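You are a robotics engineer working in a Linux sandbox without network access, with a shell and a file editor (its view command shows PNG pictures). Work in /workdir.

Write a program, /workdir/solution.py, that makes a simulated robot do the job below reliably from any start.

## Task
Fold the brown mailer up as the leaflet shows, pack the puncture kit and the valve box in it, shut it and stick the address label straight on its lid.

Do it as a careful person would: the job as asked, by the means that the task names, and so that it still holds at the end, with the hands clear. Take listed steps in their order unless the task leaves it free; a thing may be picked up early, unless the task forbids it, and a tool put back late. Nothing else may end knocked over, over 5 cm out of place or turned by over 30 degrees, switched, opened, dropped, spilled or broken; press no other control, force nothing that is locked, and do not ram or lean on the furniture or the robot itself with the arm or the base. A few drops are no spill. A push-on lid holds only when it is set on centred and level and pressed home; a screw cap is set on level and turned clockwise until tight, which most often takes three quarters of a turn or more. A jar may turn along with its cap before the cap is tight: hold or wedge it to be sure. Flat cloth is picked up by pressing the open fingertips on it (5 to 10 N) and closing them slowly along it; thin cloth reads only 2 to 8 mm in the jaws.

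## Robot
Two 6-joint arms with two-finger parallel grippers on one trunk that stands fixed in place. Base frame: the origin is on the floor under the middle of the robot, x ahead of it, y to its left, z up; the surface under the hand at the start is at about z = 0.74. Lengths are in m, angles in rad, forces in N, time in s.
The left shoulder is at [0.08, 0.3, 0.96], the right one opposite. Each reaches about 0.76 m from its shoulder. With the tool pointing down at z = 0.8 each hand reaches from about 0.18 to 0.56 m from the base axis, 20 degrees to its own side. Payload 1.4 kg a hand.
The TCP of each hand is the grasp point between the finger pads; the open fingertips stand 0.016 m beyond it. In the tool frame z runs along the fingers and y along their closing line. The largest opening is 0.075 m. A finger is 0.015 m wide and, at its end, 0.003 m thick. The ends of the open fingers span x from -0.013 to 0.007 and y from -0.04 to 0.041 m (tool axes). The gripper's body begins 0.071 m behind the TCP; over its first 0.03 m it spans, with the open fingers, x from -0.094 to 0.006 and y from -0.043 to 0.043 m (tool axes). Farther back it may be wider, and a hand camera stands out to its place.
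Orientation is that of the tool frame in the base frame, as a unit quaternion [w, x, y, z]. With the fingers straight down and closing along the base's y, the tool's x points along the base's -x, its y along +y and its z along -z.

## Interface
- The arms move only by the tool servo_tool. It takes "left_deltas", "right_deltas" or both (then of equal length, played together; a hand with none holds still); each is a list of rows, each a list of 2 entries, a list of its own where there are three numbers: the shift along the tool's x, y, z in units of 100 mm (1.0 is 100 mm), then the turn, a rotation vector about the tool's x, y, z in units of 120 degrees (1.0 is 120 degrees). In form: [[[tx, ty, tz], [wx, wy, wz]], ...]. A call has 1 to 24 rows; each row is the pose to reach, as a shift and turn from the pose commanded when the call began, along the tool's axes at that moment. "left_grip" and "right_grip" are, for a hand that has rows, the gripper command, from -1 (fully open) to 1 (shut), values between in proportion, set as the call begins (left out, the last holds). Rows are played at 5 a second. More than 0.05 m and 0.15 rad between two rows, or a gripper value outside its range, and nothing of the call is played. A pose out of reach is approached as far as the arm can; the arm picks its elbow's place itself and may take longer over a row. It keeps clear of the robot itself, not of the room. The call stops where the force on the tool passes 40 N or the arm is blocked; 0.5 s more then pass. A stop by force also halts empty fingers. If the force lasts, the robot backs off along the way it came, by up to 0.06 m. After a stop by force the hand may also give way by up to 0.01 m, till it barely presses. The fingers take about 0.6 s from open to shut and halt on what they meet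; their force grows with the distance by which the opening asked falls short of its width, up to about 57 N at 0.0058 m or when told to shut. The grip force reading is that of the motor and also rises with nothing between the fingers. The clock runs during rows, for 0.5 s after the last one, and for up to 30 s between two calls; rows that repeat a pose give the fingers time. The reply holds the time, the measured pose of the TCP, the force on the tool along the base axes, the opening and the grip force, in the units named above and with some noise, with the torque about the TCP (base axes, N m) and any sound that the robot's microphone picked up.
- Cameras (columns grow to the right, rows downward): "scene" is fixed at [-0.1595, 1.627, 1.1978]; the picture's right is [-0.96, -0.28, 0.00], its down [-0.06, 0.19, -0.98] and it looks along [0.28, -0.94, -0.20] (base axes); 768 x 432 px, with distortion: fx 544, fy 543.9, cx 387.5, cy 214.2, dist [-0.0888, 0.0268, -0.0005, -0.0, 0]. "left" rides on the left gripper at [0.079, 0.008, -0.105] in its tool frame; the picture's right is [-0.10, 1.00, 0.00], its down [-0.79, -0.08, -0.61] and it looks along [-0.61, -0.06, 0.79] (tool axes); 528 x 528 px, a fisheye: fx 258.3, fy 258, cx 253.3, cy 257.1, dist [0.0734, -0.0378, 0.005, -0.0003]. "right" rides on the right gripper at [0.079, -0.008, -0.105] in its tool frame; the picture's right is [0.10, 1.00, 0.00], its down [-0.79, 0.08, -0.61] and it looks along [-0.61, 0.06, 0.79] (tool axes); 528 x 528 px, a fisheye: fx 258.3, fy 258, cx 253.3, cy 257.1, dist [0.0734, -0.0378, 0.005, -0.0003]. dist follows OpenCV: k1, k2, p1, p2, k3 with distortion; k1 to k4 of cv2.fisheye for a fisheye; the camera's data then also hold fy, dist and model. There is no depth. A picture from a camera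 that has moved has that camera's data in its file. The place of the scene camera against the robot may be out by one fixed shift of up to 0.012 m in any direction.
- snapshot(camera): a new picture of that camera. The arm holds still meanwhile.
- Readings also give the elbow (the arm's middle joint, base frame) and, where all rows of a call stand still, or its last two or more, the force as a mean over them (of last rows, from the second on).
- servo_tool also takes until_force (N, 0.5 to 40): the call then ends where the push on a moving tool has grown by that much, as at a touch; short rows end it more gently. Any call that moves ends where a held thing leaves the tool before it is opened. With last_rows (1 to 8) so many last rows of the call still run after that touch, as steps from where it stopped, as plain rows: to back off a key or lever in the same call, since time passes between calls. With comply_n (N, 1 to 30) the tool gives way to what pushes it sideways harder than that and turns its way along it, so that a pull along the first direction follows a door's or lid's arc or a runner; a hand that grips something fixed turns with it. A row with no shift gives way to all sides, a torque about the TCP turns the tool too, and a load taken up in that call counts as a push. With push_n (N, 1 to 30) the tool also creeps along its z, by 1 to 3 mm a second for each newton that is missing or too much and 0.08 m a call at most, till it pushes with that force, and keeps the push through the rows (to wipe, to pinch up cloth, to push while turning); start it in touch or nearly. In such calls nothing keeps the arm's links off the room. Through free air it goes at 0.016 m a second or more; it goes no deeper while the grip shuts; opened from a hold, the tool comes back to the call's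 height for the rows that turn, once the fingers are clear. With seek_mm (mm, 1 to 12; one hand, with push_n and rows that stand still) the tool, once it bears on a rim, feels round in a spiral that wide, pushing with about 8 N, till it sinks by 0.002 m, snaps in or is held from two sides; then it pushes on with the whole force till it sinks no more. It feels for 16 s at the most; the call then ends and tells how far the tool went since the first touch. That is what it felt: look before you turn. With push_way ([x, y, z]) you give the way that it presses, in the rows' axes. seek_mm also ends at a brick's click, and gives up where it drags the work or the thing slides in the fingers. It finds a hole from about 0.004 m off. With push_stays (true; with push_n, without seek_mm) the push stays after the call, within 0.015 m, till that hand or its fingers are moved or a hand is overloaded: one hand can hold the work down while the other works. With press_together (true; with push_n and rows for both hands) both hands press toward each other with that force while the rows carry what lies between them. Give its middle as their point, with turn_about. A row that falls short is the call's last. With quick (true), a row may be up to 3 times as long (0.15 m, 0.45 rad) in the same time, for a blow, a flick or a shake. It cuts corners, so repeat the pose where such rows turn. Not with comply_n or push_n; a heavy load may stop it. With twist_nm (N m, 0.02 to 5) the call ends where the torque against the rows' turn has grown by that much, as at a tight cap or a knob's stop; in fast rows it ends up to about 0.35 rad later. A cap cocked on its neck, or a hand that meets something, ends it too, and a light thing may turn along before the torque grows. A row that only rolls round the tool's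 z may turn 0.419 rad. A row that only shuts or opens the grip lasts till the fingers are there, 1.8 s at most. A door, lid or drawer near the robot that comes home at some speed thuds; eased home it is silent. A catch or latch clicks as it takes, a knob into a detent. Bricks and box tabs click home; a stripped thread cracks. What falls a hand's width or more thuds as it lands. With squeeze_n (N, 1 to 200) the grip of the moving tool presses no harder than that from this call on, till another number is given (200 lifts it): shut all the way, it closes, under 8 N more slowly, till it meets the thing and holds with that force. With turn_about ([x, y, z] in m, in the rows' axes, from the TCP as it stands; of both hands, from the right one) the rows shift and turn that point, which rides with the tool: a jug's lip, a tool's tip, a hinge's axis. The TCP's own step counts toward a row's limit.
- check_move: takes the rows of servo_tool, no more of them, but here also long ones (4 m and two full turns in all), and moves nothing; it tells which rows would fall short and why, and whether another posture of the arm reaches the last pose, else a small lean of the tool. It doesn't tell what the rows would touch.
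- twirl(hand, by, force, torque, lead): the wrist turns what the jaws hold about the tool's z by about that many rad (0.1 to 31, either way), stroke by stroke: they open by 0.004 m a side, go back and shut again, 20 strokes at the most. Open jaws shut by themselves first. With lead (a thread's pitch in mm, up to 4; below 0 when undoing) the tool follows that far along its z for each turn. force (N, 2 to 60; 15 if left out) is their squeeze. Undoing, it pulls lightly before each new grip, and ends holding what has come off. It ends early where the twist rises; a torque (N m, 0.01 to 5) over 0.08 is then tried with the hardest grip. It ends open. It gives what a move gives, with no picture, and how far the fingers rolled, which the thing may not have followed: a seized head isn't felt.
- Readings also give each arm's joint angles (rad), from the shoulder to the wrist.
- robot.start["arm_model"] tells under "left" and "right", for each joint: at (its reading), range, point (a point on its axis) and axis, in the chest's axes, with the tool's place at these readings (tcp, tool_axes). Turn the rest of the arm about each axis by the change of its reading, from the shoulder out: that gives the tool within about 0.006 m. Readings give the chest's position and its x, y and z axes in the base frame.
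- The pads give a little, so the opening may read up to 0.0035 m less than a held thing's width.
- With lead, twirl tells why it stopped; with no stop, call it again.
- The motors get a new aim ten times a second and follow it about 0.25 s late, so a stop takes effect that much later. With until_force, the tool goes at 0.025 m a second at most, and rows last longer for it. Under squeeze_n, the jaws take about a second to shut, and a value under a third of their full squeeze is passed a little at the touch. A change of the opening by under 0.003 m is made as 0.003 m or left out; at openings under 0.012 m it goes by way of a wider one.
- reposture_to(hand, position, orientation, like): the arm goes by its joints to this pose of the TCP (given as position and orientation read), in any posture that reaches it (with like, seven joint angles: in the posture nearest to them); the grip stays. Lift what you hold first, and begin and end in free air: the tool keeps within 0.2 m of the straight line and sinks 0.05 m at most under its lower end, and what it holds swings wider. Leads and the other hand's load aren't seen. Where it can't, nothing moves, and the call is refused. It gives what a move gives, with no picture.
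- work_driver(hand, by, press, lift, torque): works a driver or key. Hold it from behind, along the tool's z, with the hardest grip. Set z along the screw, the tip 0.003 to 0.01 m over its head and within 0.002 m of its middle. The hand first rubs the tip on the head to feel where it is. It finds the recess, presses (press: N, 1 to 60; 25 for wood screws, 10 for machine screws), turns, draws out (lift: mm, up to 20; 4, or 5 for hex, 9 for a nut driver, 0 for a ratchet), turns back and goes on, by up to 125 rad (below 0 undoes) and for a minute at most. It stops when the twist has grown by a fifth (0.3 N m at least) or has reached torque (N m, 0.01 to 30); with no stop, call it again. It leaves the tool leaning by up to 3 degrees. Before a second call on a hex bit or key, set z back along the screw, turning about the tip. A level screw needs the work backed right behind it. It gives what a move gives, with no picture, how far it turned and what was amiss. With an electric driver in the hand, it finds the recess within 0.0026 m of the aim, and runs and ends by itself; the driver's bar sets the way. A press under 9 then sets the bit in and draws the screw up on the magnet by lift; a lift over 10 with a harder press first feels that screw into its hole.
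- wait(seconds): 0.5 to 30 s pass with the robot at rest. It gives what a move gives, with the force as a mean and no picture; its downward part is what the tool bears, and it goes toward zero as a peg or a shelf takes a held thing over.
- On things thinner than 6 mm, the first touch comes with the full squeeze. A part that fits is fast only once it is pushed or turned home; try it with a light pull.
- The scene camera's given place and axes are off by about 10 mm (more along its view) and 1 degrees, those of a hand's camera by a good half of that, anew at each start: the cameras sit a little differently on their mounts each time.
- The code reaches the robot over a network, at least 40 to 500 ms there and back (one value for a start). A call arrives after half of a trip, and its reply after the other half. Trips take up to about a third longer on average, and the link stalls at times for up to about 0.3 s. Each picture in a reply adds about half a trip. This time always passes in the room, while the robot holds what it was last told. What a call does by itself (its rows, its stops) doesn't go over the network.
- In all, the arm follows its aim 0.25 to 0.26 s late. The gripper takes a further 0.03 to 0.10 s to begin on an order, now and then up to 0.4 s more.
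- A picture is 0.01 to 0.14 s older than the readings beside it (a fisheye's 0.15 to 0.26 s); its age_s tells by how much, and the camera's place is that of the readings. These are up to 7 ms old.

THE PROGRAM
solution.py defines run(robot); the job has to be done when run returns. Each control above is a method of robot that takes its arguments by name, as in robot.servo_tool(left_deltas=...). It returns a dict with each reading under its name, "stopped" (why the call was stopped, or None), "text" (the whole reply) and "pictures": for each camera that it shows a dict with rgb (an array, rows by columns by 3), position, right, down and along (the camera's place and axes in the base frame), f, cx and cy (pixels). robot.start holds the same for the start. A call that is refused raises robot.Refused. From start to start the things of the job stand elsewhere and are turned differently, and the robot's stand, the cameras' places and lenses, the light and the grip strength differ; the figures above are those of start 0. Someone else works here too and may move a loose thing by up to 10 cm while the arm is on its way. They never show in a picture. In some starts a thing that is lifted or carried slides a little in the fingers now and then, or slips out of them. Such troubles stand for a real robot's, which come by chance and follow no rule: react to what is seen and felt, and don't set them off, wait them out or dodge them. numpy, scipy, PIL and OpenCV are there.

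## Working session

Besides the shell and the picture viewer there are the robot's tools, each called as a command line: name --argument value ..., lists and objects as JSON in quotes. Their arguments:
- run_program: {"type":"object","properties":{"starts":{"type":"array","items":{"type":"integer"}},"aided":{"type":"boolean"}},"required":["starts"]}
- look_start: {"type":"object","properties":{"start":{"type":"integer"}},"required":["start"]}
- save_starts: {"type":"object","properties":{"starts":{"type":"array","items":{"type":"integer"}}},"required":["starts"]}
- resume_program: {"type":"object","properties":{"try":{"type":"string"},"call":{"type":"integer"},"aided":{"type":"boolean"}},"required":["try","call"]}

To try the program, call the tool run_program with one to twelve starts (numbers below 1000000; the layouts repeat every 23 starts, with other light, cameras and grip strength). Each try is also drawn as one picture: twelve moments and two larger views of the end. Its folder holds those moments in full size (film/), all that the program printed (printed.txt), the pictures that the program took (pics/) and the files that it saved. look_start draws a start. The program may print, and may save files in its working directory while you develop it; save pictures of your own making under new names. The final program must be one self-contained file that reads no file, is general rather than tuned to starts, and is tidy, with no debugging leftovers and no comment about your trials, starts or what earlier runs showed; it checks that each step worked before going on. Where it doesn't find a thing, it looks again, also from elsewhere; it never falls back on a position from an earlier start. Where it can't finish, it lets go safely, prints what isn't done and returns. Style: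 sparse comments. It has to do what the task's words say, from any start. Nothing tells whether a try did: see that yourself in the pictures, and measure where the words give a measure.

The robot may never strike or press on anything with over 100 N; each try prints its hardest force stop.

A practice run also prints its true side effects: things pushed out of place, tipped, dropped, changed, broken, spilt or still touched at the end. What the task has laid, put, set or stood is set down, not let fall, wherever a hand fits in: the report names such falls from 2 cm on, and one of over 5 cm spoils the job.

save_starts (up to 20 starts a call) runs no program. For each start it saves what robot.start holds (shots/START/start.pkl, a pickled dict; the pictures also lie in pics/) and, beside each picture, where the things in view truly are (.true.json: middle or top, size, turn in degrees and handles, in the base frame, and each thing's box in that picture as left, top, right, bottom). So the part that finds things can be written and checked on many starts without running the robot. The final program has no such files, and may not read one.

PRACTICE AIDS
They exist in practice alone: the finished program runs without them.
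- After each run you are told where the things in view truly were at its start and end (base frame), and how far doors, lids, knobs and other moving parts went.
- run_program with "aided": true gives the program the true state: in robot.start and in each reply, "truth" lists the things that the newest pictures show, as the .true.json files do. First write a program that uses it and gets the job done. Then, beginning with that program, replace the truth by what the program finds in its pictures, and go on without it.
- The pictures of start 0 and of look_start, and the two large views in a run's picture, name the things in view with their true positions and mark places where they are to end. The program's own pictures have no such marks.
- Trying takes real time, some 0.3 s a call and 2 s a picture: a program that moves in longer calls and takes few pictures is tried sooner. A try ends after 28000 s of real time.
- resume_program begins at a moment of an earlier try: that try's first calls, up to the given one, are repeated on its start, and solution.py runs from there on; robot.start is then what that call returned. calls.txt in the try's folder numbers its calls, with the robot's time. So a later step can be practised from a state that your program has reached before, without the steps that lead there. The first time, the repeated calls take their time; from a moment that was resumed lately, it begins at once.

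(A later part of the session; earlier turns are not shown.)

```bash
cd /workdir/dev; ls -la; wc -l *.py; cat build.sh; cat e15.py; cat x_common.py
```

```text
total 236
drwxr-xr-x 2 agent agent  4096 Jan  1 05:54 .
drwxr-xr-x 9 agent agent  4096 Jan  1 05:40 ..
-rw-r--r-- 1 agent agent   969 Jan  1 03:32 an1.py
-rw-r--r-- 1 agent agent  2157 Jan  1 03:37 an2.py
-rw-r--r-- 1 agent agent  2443 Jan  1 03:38 an3.py
-rw-r--r-- 1 agent agent  2548 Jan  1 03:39 an4.py
-rw-r--r-- 1 agent agent  1046 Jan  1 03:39 an5.py
-rw-r--r-- 1 agent agent  5368 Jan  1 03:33 base0.py
-rwxr-xr-x 1 agent agent   363 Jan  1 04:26 build.sh
-rw-r--r-- 1 agent agent   911 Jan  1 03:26 e1.py
-rw-r--r-- 1 agent agent   213 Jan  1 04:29 e10.py
-rw-r--r-- 1 agent agent   563 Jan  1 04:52 e11.py
-rw-r--r-- 1 agent agent  1357 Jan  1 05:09 e12.py
-rw-r--r-- 1 agent agent   213 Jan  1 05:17 e13.py
-rw-r--r-- 1 agent agent   678 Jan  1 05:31 e14.py
-rw-r--r-- 1 agent agent   961 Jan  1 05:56 e15.py
-rw-r--r-- 1 agent agent  1038 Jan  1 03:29 e2.py
-rw-r--r-- 1 agent agent  1316 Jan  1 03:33 e3.py
-rw-r--r-- 1 agent agent   797 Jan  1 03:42 e4.py
-rw-r--r-- 1 agent agent   941 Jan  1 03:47 e5.py
-rw-r--r-- 1 agent agent  1628 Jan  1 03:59 e6.py
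-rw-r--r-- 1 agent agent  2159 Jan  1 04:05 e7.py
-rw-r--r-- 1 agent agent  1236 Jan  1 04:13 e8.py
-rw-r--r-- 1 agent agent  1236 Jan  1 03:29 fitarm.py
-rw-r--r-- 1 agent agent  2723 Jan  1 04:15 fitcol.py
-rw-r--r-- 1 agent agent  2232 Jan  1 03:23 geo.py
-rw-r--r-- 1 agent agent  1383 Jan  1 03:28 lay.py
-rwxr-xr-x 1 agent agent   269 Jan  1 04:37 lg.sh
-rw-r--r-- 1 agent agent  1096 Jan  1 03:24 meas.py
-rw-r--r-- 1 agent agent  1990 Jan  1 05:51 off.py
-rw-r--r-- 1 agent agent 15001 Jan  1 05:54 old_wall_pinch.py
-rw-r--r-- 1 agent agent  2701 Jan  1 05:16 p0_dev.py
-rw-r--r-- 1 agent agent 13877 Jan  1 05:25 p1_arm.py
-rw-r--r-- 1 agent agent 14395 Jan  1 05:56 p2_eyes.py
-rw-r--r-- 1 agent agent  7647 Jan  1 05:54 p3_room.py
-rw-r--r-- 1 agent agent 11222 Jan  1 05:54 p4_plan.py
-rw-r--r-- 1 agent agent 11562 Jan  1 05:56 p5_steps.py
-rw-r--r-- 1 agent agent  4889 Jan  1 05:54 p6_job.py
-rw-r--r-- 1 agent agent  1011 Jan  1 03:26 show.py
-rw-r--r-- 1 agent agent  4652 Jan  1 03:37 vis0.py
-rw-r--r-- 1 agent agent  4173 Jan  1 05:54 x_common.py
    16 an1.py
    29 an2.py
    35 an3.py
    37 an4.py
    19 an5.py
   105 base0.py
    27 e1.py
     5 e10.py
    13 e11.py
    21 e12.py
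     4 e13.py
    11 e14.py
    12 e15.py
    20 e2.py
    31 e3.py
    15 e4.py
    19 e5.py
    32 e6.py
    35 e7.py
    19 e8.py
    22 fitarm.py
    53 fitcol.py
    45 geo.py
    23 lay.py
    22 meas.py
    36 off.py
   319 old_wall_pinch.py
    48 p0_dev.py
   349 p1_arm.py
   295 p2_eyes.py
   158 p3_room.py
   226 p4_plan.py
   221 p5_steps.py
   119 p6_job.py
    18 show.py
    66 vis0.py
    70 x_common.py
  2595 total
#!/bin/bash
# build.sh main.py [run mark]
cd /workdir/dev
cat p1_arm.py p0_dev.py p[2-9]_*.py x_common.py $1 > ../solution.py
if [ -n "$2" ]; then f=$(ls ../runs/$(printf %03d $2)_*/$3.pkl); echo "RESUME = '$(base64 -w0 $f)'" >> ../solution.py; echo $f; grep -h "MARK $3" $(dirname $f)/log.txt; fi
python3 -c "import ast;ast.parse(open('../solution.py').read())"
BASE = list(product((-45, -20, 0, 20, 45), (10, 35)))
FRONT = ["front", "front_ear_l", "front_ear_r"]
def tilt_(): return Tilt(J.state, "back", FRONT, [[(0, x, -108, 1.5), (30, x, -106, 1.5), (82, x, -100, 1.5)] for x in (-35, 35)], list(product((-50, -25, 0, 25, 50), (88, 98))), 24, 0.03, 4)
def front(): return Fold(J.state, "front", FRONT, [[(0, x, -108, 4), (60, x, -106, 4.5), (135, x, -103, 5), (146, x, -103, 9)] for x in (-35, 35)], BASE, 26, 0.03)
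def back(): return Fold(J.state, "back", ["back", "lid", "wing_l", "wing_r"], [[(30, s * 90, 168, 2), (60, s * 80, 160, 2.5), (95, s * 55, 135, 3), (125, s * 20, 105, 5), (146, s * 20, 105, 8)] for s in (-1, 1)], list(product((-125, 125), (-40, -15))), 26)
def main():
    if not RESUME: calibrate(); mark("cal")
    todo = [0, ("tilt", tilt_), ("front", front), ("back", back)]
    J.n = getattr(J, "n", 0)
    for name, make in todo[J.n:UPTO]:
        J.perform(make()); J.n += 1; mark(name)
UPTO = 2


RESUME = None
def tilt(R): return "b", np.round(-R[:, 2], 2).tolist(), "cam", np.round(R[:, 0], 2).tolist()
def describe(step, plan):
    w = step.ways[plan.way]
    out = {k: v for k, v in vars(w).items() if np.isscalar(v)} if hasattr(w, "__dict__") else (int(w) // len(TILTS), *tilt(step.keys.R[plan.way, 1]), "merit %.1f" % (1e3 * step.merit[plan.way]))
    return (out, "seat", plan.seat.tip * 1e3, *tilt(plan.seat.R)) if plan.seat is not None else out
def overlay(J, view):
    im = np.clip(view.rgb[..., ::-1], 0, 255).astype(np.uint8); im = cv2.resize(im, None, fx=2, fy=2, interpolation=cv2.INTER_CUBIC)
    k, pts, pix, nor, beh = J.eyes.shape.edges(view)
    for p, b in zip(pix, beh): cv2.circle(im, (int(round(p[0] * 2 + 0.5)), int(round(p[1] * 2 + 0.5))), 1, (0, 255, 0) if b < 0 else (255, 128, 0), -1)
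    tip, R = view.arm.pose
    for s in (1, -1):
        for x in (-6, 6):
            p = view.project(tip + R @ vec(x * MM, s * view.gap / 2, 0)); cv2.circle(im, (int(round(p[0] * 2 + 0.5)), int(round(p[1] * 2 + 0.5))), 2, (0, 0, 255), -1)
    return im[::-1, ::-1]
def report(job, n, views=()):
    for v in views: cv2.imwrite("ov_%03d_%s.jpg" % (CALLS[0], v.arm.name[0]), overlay(job, v))
    x = job.eyes.x; t = true_pose() if "brown mailer" in TRUTH else x[:3]
    bad = {k: (round(job.eyes.angle(k)), round(TRUTH[k]["now"])) for k in NAMES[1:] if k in TRUTH and abs(job.eyes.angle(k) - TRUTH[k]["now"]) > 2.5}
    log("  fit", n, "off", (x[:2] - t[:2]) * 1e3, "%.1f" % ((deg(x[2] - t[2]) + 180) % 360 - 180), bad)
def sync(job):
    peek()
    job.eyes.expect(3, **{k: TRUTH[k]["now"] for k in NAMES[1:] if k in TRUTH and abs(job.eyes.angle(k) - TRUTH[k]["now"]) > 2})
    t = true_pose(); turn, shift = job.offset
    job.eyes.moved(2 * MM, 1, np.r_[(rz(turn) @ np.r_[t[:2], 0])[:2] + shift, t[2] + turn])
    log("  SYNC", {k: round(job.eyes.angle(k)) for k in NAMES[1:] if abs(job.eyes.angle(k)) > 2})
def peek(camera="scene"):
    B.robot.snapshot(camera=camera)
def mark(name):
    J.body.robot = None
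    import sys, types
    m = sys.modules.setdefault(Job.__module__, types.ModuleType(Job.__module__))
    for k, v in list(globals().items()):
        if isinstance(v, type) and not hasattr(m, k): setattr(m, k, v)
    pickle.dump((CALLS[0], J, dict(TRUTH), dict(LASTT)), open(name + ".pkl", "wb"))
    J.body.robot = SPY
    print("mark", name, CALLS[0]); log("MARK", name, CALLS[0])
def calibrate():
    E.moved(3 * MM, 1, true_pose())
    t = TRUTH["address label"]; TRUTH["label feeder"] = dict(centre=vec(*t["centre"]) + rz(rad(t["yaw"])) @ vec(0, 0.026, 0), yaw=t["yaw"])
    for name, key, size in (("feeder", "label feeder", (0.125, 0.125, 0.08)), ("kit", "puncture kit", (0.095, 0.05, 0.016)), ("valves", "valve box", (0.085, 0.045, 0.016))):
        if key in TRUTH:
            t = TRUTH[key]; J.room.blocks[name] = Block(*t["centre"][:2], rad(t["yaw"]), size)
    views = [E.view(a, B.robot.start['pictures'][a.name]) for a in B.arms]
    E.fit(views, (30, 22, 16, 10, 6, 4, 3))
    for a, o in ((B.right, B.left), (B.left, B.right)):
        s = a.side
        J.park(o)
        for d, h, p, l in (((0.03, 0.04, 0.17), -20, 5, 0), ((0.05, 0.08, 0.1), -70, 15, 0), ((0, 0.05, 0.09), 20, 20, -20), ((0, 0.02, 0.05), -40, 20, 0)):
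            t = vec(*E.x[:2], TABLE) + vec(d[0], s * d[1], d[2]); Rt = tool(s * h, p, s * l)
            while not a.reaches(t, Rt): t = t + 0.01 * unit(vec(0.25, s * 0.3, t[2]) - t)
            J.room.go(a, t, Rt, 0)
            J.look(a, (20, 14, 8, 5, 3, 3))
    t = true_pose(); turn = E.x[2] - t[2]; J.offset = turn, E.x[:2] - (rz(turn) @ np.r_[t[:2], 0])[:2]
def run(robot):
    global B, E, J, SPY
    SPY = Spy(robot)
    if RESUME:
        import base64, io
        class U(pickle.Unpickler):
            def find_class(s, m, n): return globals()[n] if n in globals() and not m.startswith("numpy") else super().find_class(m, n)
        CALLS[0], J, t, l = U(io.BytesIO(base64.b64decode(RESUME))).load()
        TRUTH.update(t); LASTT.update(l); J.body.robot = SPY
    else:
        J = Job(SPY)
    B, E = J.body, J.eyes
    try: main()
    finally: pickle.dump(REC, open('rec.pkl', 'wb'))
```

```bash
cd /workdir/dev; cat p1_arm.py p0_dev.py
```

```text
"""Fold the mailer, pack it, shut it and label it."""
from collections import namedtuple
from functools import partial
from heapq import heappop, heappush
from itertools import product

import cv2
import numpy as np
from scipy.ndimage import map_coordinates
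from scipy.sparse import coo_matrix
from scipy.sparse.csgraph import dijkstra
from scipy.spatial.transform import Rotation

MM = 1e-3
TABLE = 0.74
HANDS = ("left", "right")
UP = np.array([0.0, 0.0, 1.0])
DOWN = np.diag([-1.0, 1.0, -1.0])
SLACK = np.zeros((2, 3))


class Snag(Exception):
    """A move didn't go as planned."""


class GiveUp(Exception):
    """The job can't be finished."""


def vec(*a):
    return np.array(a, float)


def norm(v):
    return np.linalg.norm(v, axis=-1)


def unit(v):
    return v / np.maximum(norm(v), 1e-12)[..., None]


def about(k, angle):
    """Rotation matrices about axis k, for one angle or an array of them."""
    i, j = (k + 1) % 3, (k + 2) % 3
    R = np.zeros(np.shape(angle) + (3, 3))
    R[..., k, k] = 1
    R[..., i, i] = R[..., j, j] = np.cos(angle)
    R[..., j, i] = np.sin(angle)
    R[..., i, j] = -R[..., j, i]
    return R


rx, ry, rz = (partial(about, k) for k in range(3))


def apply(R, v):
    return (R @ v[..., None])[..., 0]


def rot(w):
    return cv2.Rodrigues(np.asarray(w, float))[0]


def rotvec(R):
    return Rotation.from_matrix(R).as_rotvec()


rad, deg = np.radians, np.degrees


def wrench(force, at=(0, 0, 0)):
    """A force, and its torque about the point from which at is measured."""
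    return np.array([force, np.cross(at, force)], float)


def tool(heading=0.0, pitch=0.0, lean=0.0):
    """Fingers down, the gripper's bulge toward heading; pitch swings the fingertips that way, lean to its left."""
    return rz(rad(heading)) @ rx(rad(lean)) @ ry(-rad(pitch)) @ DOWN


# ---------------------------------------------------------------- arms

UPPER, FORE, BEND, WRIST = 0.264, 0.25224, 0.24017, 0.0739
TIP = vec(0, 0, 0.016)
HAND = vec(0.044, 0, 0.1666) + TIP
LOW = vec(-2.58, -1.535, 0.035, -1.535, 0.035, -2.059)
HIGH = vec(3.02, 2.059, 3.054, 1.535, 3.106, 2.059)
STIFFNESS = vec(80, 80, 80, 14, 20, 10)
# The give beyond the motors, which the readings don't show.
FLEX = vec(1.3, 1.3, 2, 13, 15, 10) * 1e-3
FRICTION = vec(4.2, 12, 10, 6.5, 5.5, 6) * 1e-3
# Per arm: joint offsets, sag, backlash, camera shift, camera turn.
CAL_MEAN = np.r_[np.zeros(6), FLEX, 3e-3, 1e-3, 1e-3, 3e-3, 2e-3, 7e-3, np.zeros(6)]
CAL_SD = np.r_[[0.03] * 6, 1e-5, 1e-3, 2e-3, 8e-3, 0.01, 6e-3, [2e-3] * 5, 3e-3, [3.5e-3] * 3, [7e-3] * 3]


def foot(side):
    return vec(0.06, 0.3 * side, 0.96)


def chain(side, q):
    """A point on each joint's axis, the axes, and the tool's orientation; side is 1 (left) or -1 (right)."""
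    Z = rz(-side * q[..., 0])
    shoulder = foot(side) + 0.02 * Z[..., 0]
    elbow = shoulder + UPPER * (Z @ ry(q[..., 1]))[..., 2]
    knuckle = elbow + FORE * (Z @ ry(q[..., 1] + q[..., 2] - BEND))[..., 2]
    A = Z @ ry(q[..., 1] + q[..., 2] + q[..., 3])
    wrist = knuckle + WRIST * A[..., 2]
    R = A @ rx(-side * (q[..., 4] - np.pi / 2)) @ rz(-side * q[..., 5])
    points = np.stack([shoulder - 0.02 * Z[..., 0], shoulder, elbow, knuckle, wrist, wrist], -2)
    return points, np.stack([-side * Z[..., 2], Z[..., 1], Z[..., 1], Z[..., 1], -side * A[..., 0], -side * R[..., 2]], -2), R


def forward(side, q):
    """Fingertip pose for joint angles q."""
    points, _, R = chain(side, q)
    return points[..., 5, :] + R @ HAND, R


def inverse(side, tip, R):
    """Joint angles for a fingertip pose; the elbow is left straight where it is out of reach."""
    w = tip - R @ HAND - foot(side)
    heading = np.arctan2(w[..., 1], w[..., 0])
    B = rz(-heading) @ R
    c = np.arctan2(B[..., 0, 2], B[..., 2, 2]) % (2 * np.pi)
    C = ry(-c) @ B
    r, z = norm(w[..., :2]) - 0.02 - WRIST * np.sin(c), w[..., 2] - WRIST * np.cos(c)
    e = np.arccos(np.clip((r * r + z * z - UPPER ** 2 - FORE ** 2) / (2 * UPPER * FORE), -1, 1))
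    a = np.arctan2(r, z) - np.arctan2(FORE * np.sin(e), UPPER + FORE * np.cos(e))
    return np.stack([-side * heading, a, e + BEND, c - a - e - BEND,
                     np.pi / 2 - side * np.arctan2(-C[..., 1, 2], C[..., 2, 2]),
                     -side * np.arctan2(-C[..., 0, 1], C[..., 0, 0])], -1)


def leeway(q):
    """How far the joints are from their stops and the elbow from straight, in rad."""
    return np.minimum(np.minimum(q - LOW, HIGH - q).min(-1), (q[..., 2] - BEND) / 4 - 0.02)


def joint_axes(side, q):
    return chain(side, q)[:2]


def jacobian(side, q, point):
    points, axes = joint_axes(side, q)
    return np.cross(axes, point - points).T


def joint_loads(side, q, push):
    points, axes, R = chain(side, q)
    lever = (points[..., 5, :] + R @ HAND)[..., None, :] - points
    return (axes * (np.cross(lever, push[..., :1, :]) + push[..., 1:, :])).sum(-1)


def gravity_torque(side, q):
    points, axes = joint_axes(side, q)
    tip, R = forward(side, q)
    centres = [(points[k] + points[k + 1]) / 2 for k in (1, 2, 3)] + [points[4], tip + R @ vec(-0.044, 0, -0.126)]
    torque = np.zeros(6)
    for k, (mass, centre) in enumerate(zip((1.47, 0.98, 0.47, 0.4, 0.8), centres)):
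        torque[:k + 2] += 9.81 * mass * np.cross(axes, centre - points)[:k + 2, 2]
    return torque


class Arm:
    def __init__(self, name, start):
        self.name, self.side = name, 1 if name == "left" else -1
        self.cal = CAL_MEAN.copy()
        self.way = np.zeros(6)
        self.bias = np.zeros(6)
        self.lead = np.zeros(6)
        self.push, self.load = SLACK, np.zeros(6)
        self.grip, self.adrift = -1.0, False
        model, picture = start["arm_model"][name], start["pictures"][name]
        R = Rotation.from_matrix(np.array(model["tool_axes"]).T).as_matrix()
        tip = np.array(model["tcp"]) + vec(0, 0, 0.96) + R @ TIP
        self.command = tip, R
        self.q = inverse(self.side, tip, R)
        self.aim = self.command
        view = View(picture)
        self.mount = R.T @ (view.p - tip), R.T @ view.R
        self.read(start)

    def read(self, reply):
        q = np.array(reply[self.name + "_joint angles"])[[0, 1, 3, 4, 5, 6]]
        tip, R = forward(self.side, q)
        tcp = tip - R @ TIP
        J = jacobian(self.side, q, tcp)
        q = q + J.T @ np.linalg.solve(J @ J.T + 0.02 * np.eye(3), np.array(reply[self.name + "_position"]) - tcp)
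        step = q - self.q
        self.way = np.clip(self.way + np.where(np.abs(step) > 0.0015, step / 0.005, 0), -1, 1)
        self.q = q
        self.gap = reply[self.name + "_finger_gap"]
        self.force = np.array(reply[self.name + "_force"])

    def slack(self, q, way, cal=None):
        """True joint angles less those read."""
        cal = self.cal if cal is None else cal
        return cal[:6] - cal[6:12] * gravity_torque(self.side, q) - cal[12:18] * way

    @property
    def pose(self):
        return forward(self.side, self.q + self.slack(self.q, self.way) - FLEX * self.load)

    @property
    def tip(self):
        return self.pose[0]

    def reaches(self, tip, R, margin=0.1):
        return leeway(inverse(self.side, tip, R)) > margin

    def joints_for(self, tip, R):
        q = inverse(self.side, tip, R)
        if leeway(q) < -0.019:
            raise Snag(f"the {self.name} hand can't reach {np.round(tip, 3)}")
        return q - self.slack(q, 0)

    def commands(self, poses, pushes):
        """Commanded poses that make the soft, sticky joints follow the given true poses."""
        wanted = [self.joints_for(*self.aim)] + [self.joints_for(*pose) for pose in poses]
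        out = []
        for k, (pose, push) in enumerate(zip(poses, pushes), 1):
            self.lead = np.clip(self.lead + (wanted[k] - wanted[k - 1]) / 0.001, -1, 1)
            self.load = joint_loads(self.side, wanted[k], push)
            q = wanted[k] + self.lead * (0.9 * FRICTION + self.cal[12:18]) + self.bias + self.load * (1 / STIFFNESS + FLEX)
            out.append(np.clip(q, LOW + 0.004, HIGH - 0.004))
        self.aim, self.push = poses[-1], pushes[-1]
        return [forward(self.side, q) for q in out]

    def rows(self, commands):
        tip0, R0 = self.command
        tcp0 = tip0 - R0 @ TIP
        return [[list(R0.T @ (tip - R @ TIP - tcp0) / 0.1), list(rotvec(R0.T @ R) / rad(120))] for tip, R in commands]

    def shortfall(self, way):
        """The further force along way that would bring the fingertip to its aim."""
        give = ((jacobian(self.side, self.q, self.aim[0]).T @ way) ** 2 / STIFFNESS).sum()
        return (self.aim[0] - self.tip) @ way / give

    def miss(self):
        """Joint angles still to go to the aim."""
        return self.joints_for(*self.aim) + self.cal[12:18] * self.way - self.q


def resample(tracks, speed, rest=1):
    """Equal-length tracks of (tip, R, push) waypoints, cut into rows that ease in and out."""
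    spans = np.full(len(tracks[0]) - 1, 1e-3)
    for track in tracks:
        for k, (a, b) in enumerate(zip(track, track[1:])):
            spans[k] = max(spans[k], norm(b[0] - a[0]) / (speed / 5), norm(rotvec(a[1].T @ b[1])) / min(speed + 0.03, 0.11),
                           norm(b[2] - a[2]) @ vec(0.4, 5))
    marks = np.r_[0, np.cumsum(spans)]
    ramp = min(speed / 0.03, marks[-1] ** 0.5)
    count = int(np.ceil(marks[-1] + ramp))
    pace = np.minimum(1, np.minimum(np.arange(count) + 1, count - np.arange(count)) / (ramp + 1))
    along = np.r_[np.cumsum(pace) / pace.sum() * marks[-1], [marks[-1]] * rest]
    out = []
    for track in tracks:
        rows = []
        for s in along:
            k = min(np.searchsorted(marks, s, side="right") - 1, len(spans) - 1)
            t, a, b = (s - marks[k]) / spans[k], track[k], track[k + 1]
            rows.append((a[0] + t * (b[0] - a[0]), a[1] @ rot(t * rotvec(a[1].T @ b[1])), a[2] + t * (b[2] - a[2])))
        out.append(rows)
    return out


class Body:
    """Both arms, moved in true fingertip poses."""

    def __init__(self, robot):
        self.robot = robot
        self.left, self.right = self.arms = [Arm(name, robot.start) for name in HANDS]
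        self.reply, self.clicks = robot.start, 0

    def take(self, reply):
        for arm in self.arms:
            arm.read(reply)
        self.reply = reply
        self.clicks += "click" in reply["text"]

    def play(self, paths, speed=0.12, grips=None, rest=1, **options):
        """paths: arm -> waypoints (tip, R[, push]); a push is the wrench that the fingertip is to exert."""
        arms = list(paths)
        tracks = [[(*arm.aim, arm.push)] + [(w[0], w[1], w[2] if len(w) > 2 else SLACK) for w in paths[arm]]
                  for arm in arms]
        commands = {arm: arm.commands([r[:2] for r in rows], [r[2] for r in rows])
                    for arm, rows in zip(arms, resample(tracks, speed, rest))}
        for arm, grip in (grips or {}).items():
            arm.grip = float(np.clip(grip, -1, 1))
        return self.send(commands, **options)

    def send(self, commands, **options):
        count = len(next(iter(commands.values())))
        for part in np.array_split(np.arange(count), -(-count // 24)):
            call = dict(options)
            for arm, poses in commands.items():
                call[arm.name + "_deltas"] = arm.rows([poses[k] for k in part])
                call[arm.name + "_grip"] = arm.grip
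                arm.command = poses[part[-1]]
            self.take(self.robot.servo_tool(**call))
            trace(self, list(commands))  # DEV
            if self.reply["stopped"] or "out of reach" in self.reply["text"]:
                for arm in commands:
                    self.lost(arm)
                raise Snag(self.reply["stopped"] or "out of reach")

    def lost(self, arm):
        """After a call that was cut short, take the command to lie where the arm is."""
        arm.command = forward(arm.side, arm.q)
        arm.push, arm.load, arm.lead = SLACK, np.zeros(6), np.zeros(6)
        arm.aim, arm.adrift = arm.pose, True

    def resync(self, arm):
        """In free air: make the robot's commanded pose the one that is reckoned with here."""
        tip, R = arm.command = forward(arm.side, arm.q)
        self.take(self.robot.reposture_to(hand=arm.name, position=list(tip - R @ TIP), like=self.reply[arm.name + "_joint angles"],
                                          orientation=list(np.roll(Rotation.from_matrix(R).as_quat(), 1))))
        arm.aim, arm.bias, arm.adrift = arm.pose, np.zeros(6), False

    def move(self, arm, tip, R=None, push=(0, 0, 0), grip=None, **options):
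        R = arm.aim[1] if R is None else R
        return self.play({arm: [(tip, R, wrench(push))]}, grips=None if grip is None else {arm: grip}, **options)

    def shift(self, arm, by, **options):
        return self.move(arm, arm.aim[0] + by, **options)

    def settle(self, *arms, within=2.5 * MM, tries=2):
        """In free air: nudge each joint on through its friction till the fingertip is at its aim."""
        for _ in range(tries):
            commands = {}
            for arm in arms:
                if norm(arm.tip - arm.aim[0]) < within:
                    continue
                miss = arm.miss()
                moving = np.abs(miss) > 0.0012
                onward = moving & (np.sign(miss) == np.sign(arm.lead))
                arm.bias = np.clip(arm.bias + np.where(onward, 0.8, 0.4 * moving) * miss, -0.012, 0.012)
                arm.lead = np.where(moving, np.sign(miss), arm.lead)
                commands[arm] = arm.commands([arm.aim], [arm.push]) * 2
            if not commands:
                break
            self.send(commands)

    def rebase(self, arm, cal):
        """A new calibration; the aim is renamed so that the arm stays put."""
        q = arm.joints_for(*arm.aim)
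        arm.cal = cal
        arm.aim = forward(arm.side, q + arm.slack(q, 0))


# DEV-ONLY helpers
import pickle, time
np.set_printoptions(precision=1, suppress=True, linewidth=220)
LOG = open("log.txt", "w")
REC = []
TRUTH = {}
CALLS = [0]
def log(*a): print(*a, file=LOG, flush=True)
def trace(body, arms):
    r = body.reply
    sh = E.shape if "E" in globals() else None
    for arm in arms:
        p, R = arm.pose
        RM = rz(E.x[2])
        log(CALLS[0], arm.name[0], RM.T @ (p - [E.x[0], E.x[1], TABLE]) * 1e3, "e", RM.T @ (p - arm.aim[0]) * 1e3, "F", np.round(RM.T @ arm.force), "g %.1f/%.0f" % (arm.gap * 1e3, r[arm.name + "_grasp_force"]), ("w" + str(deg(RM.T @ rotvec(R @ arm.aim[1].T)))) if norm(rotvec(R @ arm.aim[1].T)) > 0.025 else "", angles(r) if arm is arms[-1] else "")
        REC.append((CALLS[0], arm.name, inverse(arm.side, *arm.command), arm.q.copy(), arm.way.copy(), arm.lead.copy(), arm.push.copy(), arm.force.copy()))
    extra = [l for l in r["text"].split("\n") if not l.startswith(("time_s", "left_", "right_", "chest", "left joints", "stops so far", "right joints", "head pan"))]
    if extra or r["stopped"]: log("   !!", r["stopped"], extra)
TNAME = {"front wall": "front", "back wall": "back", "lid": "lid", "tuck flap": "tuck"}
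for s_, e_ in (("right", "_r"), ("left", "_l")):
    for a_, b_ in (("front ear", "front_ear"), ("back ear", "back_ear"), ("outer wall", "outer"), ("wall top", "top"), ("inner wall", "inner"), ("lid wing", "wing")): TNAME[s_ + " " + a_] = b_ + e_
LASTT = {}
def angles(r):
    out = []
    for t in r.get("truth") or []:
        if t["name"][13:] in TNAME:
            k, v = TNAME[t["name"][13:]], round(t["now"])
            if abs(LASTT.get(k, 0) - v) >= 1: out.append(f"{k}={v}"); LASTT[k] = v
        elif t["name"] in ("brown mailer", "puncture kit", "valve box", "address label"):
            v = (round(t["centre"][0] * 1e3), round(t["centre"][1] * 1e3), round(t["centre"][2] * 1e3), round(t["yaw"]), t["tilt"])
            if LASTT.get(t["name"]) != v: out.append(f"{t['name'].split()[-1]}={v}"); LASTT[t["name"]] = v
    return " ".join(out)
class Spy:
    def __init__(s, robot):
        s.robot = robot; s.start = robot.start; s.Refused = robot.Refused; s.note(robot.start)
    def note(s, r):
        for t in r.get("truth") or []: TRUTH[TNAME.get(t["name"][13:], t["name"]) if t["name"].startswith("brown") else t["name"]] = t
    def __getattr__(s, name):
        def call(**kw):
            r = getattr(s.robot, name)(**kw); CALLS[0] += 1; s.note(r)
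            if name == "snapshot":
                log(CALLS[0], "snap", kw["camera"], angles(r))
            return r
        return call
def true_pose():
    t = TRUTH["brown mailer"]; return vec(t["centre"][0], t["centre"][1], rad(t["yaw"]))
```

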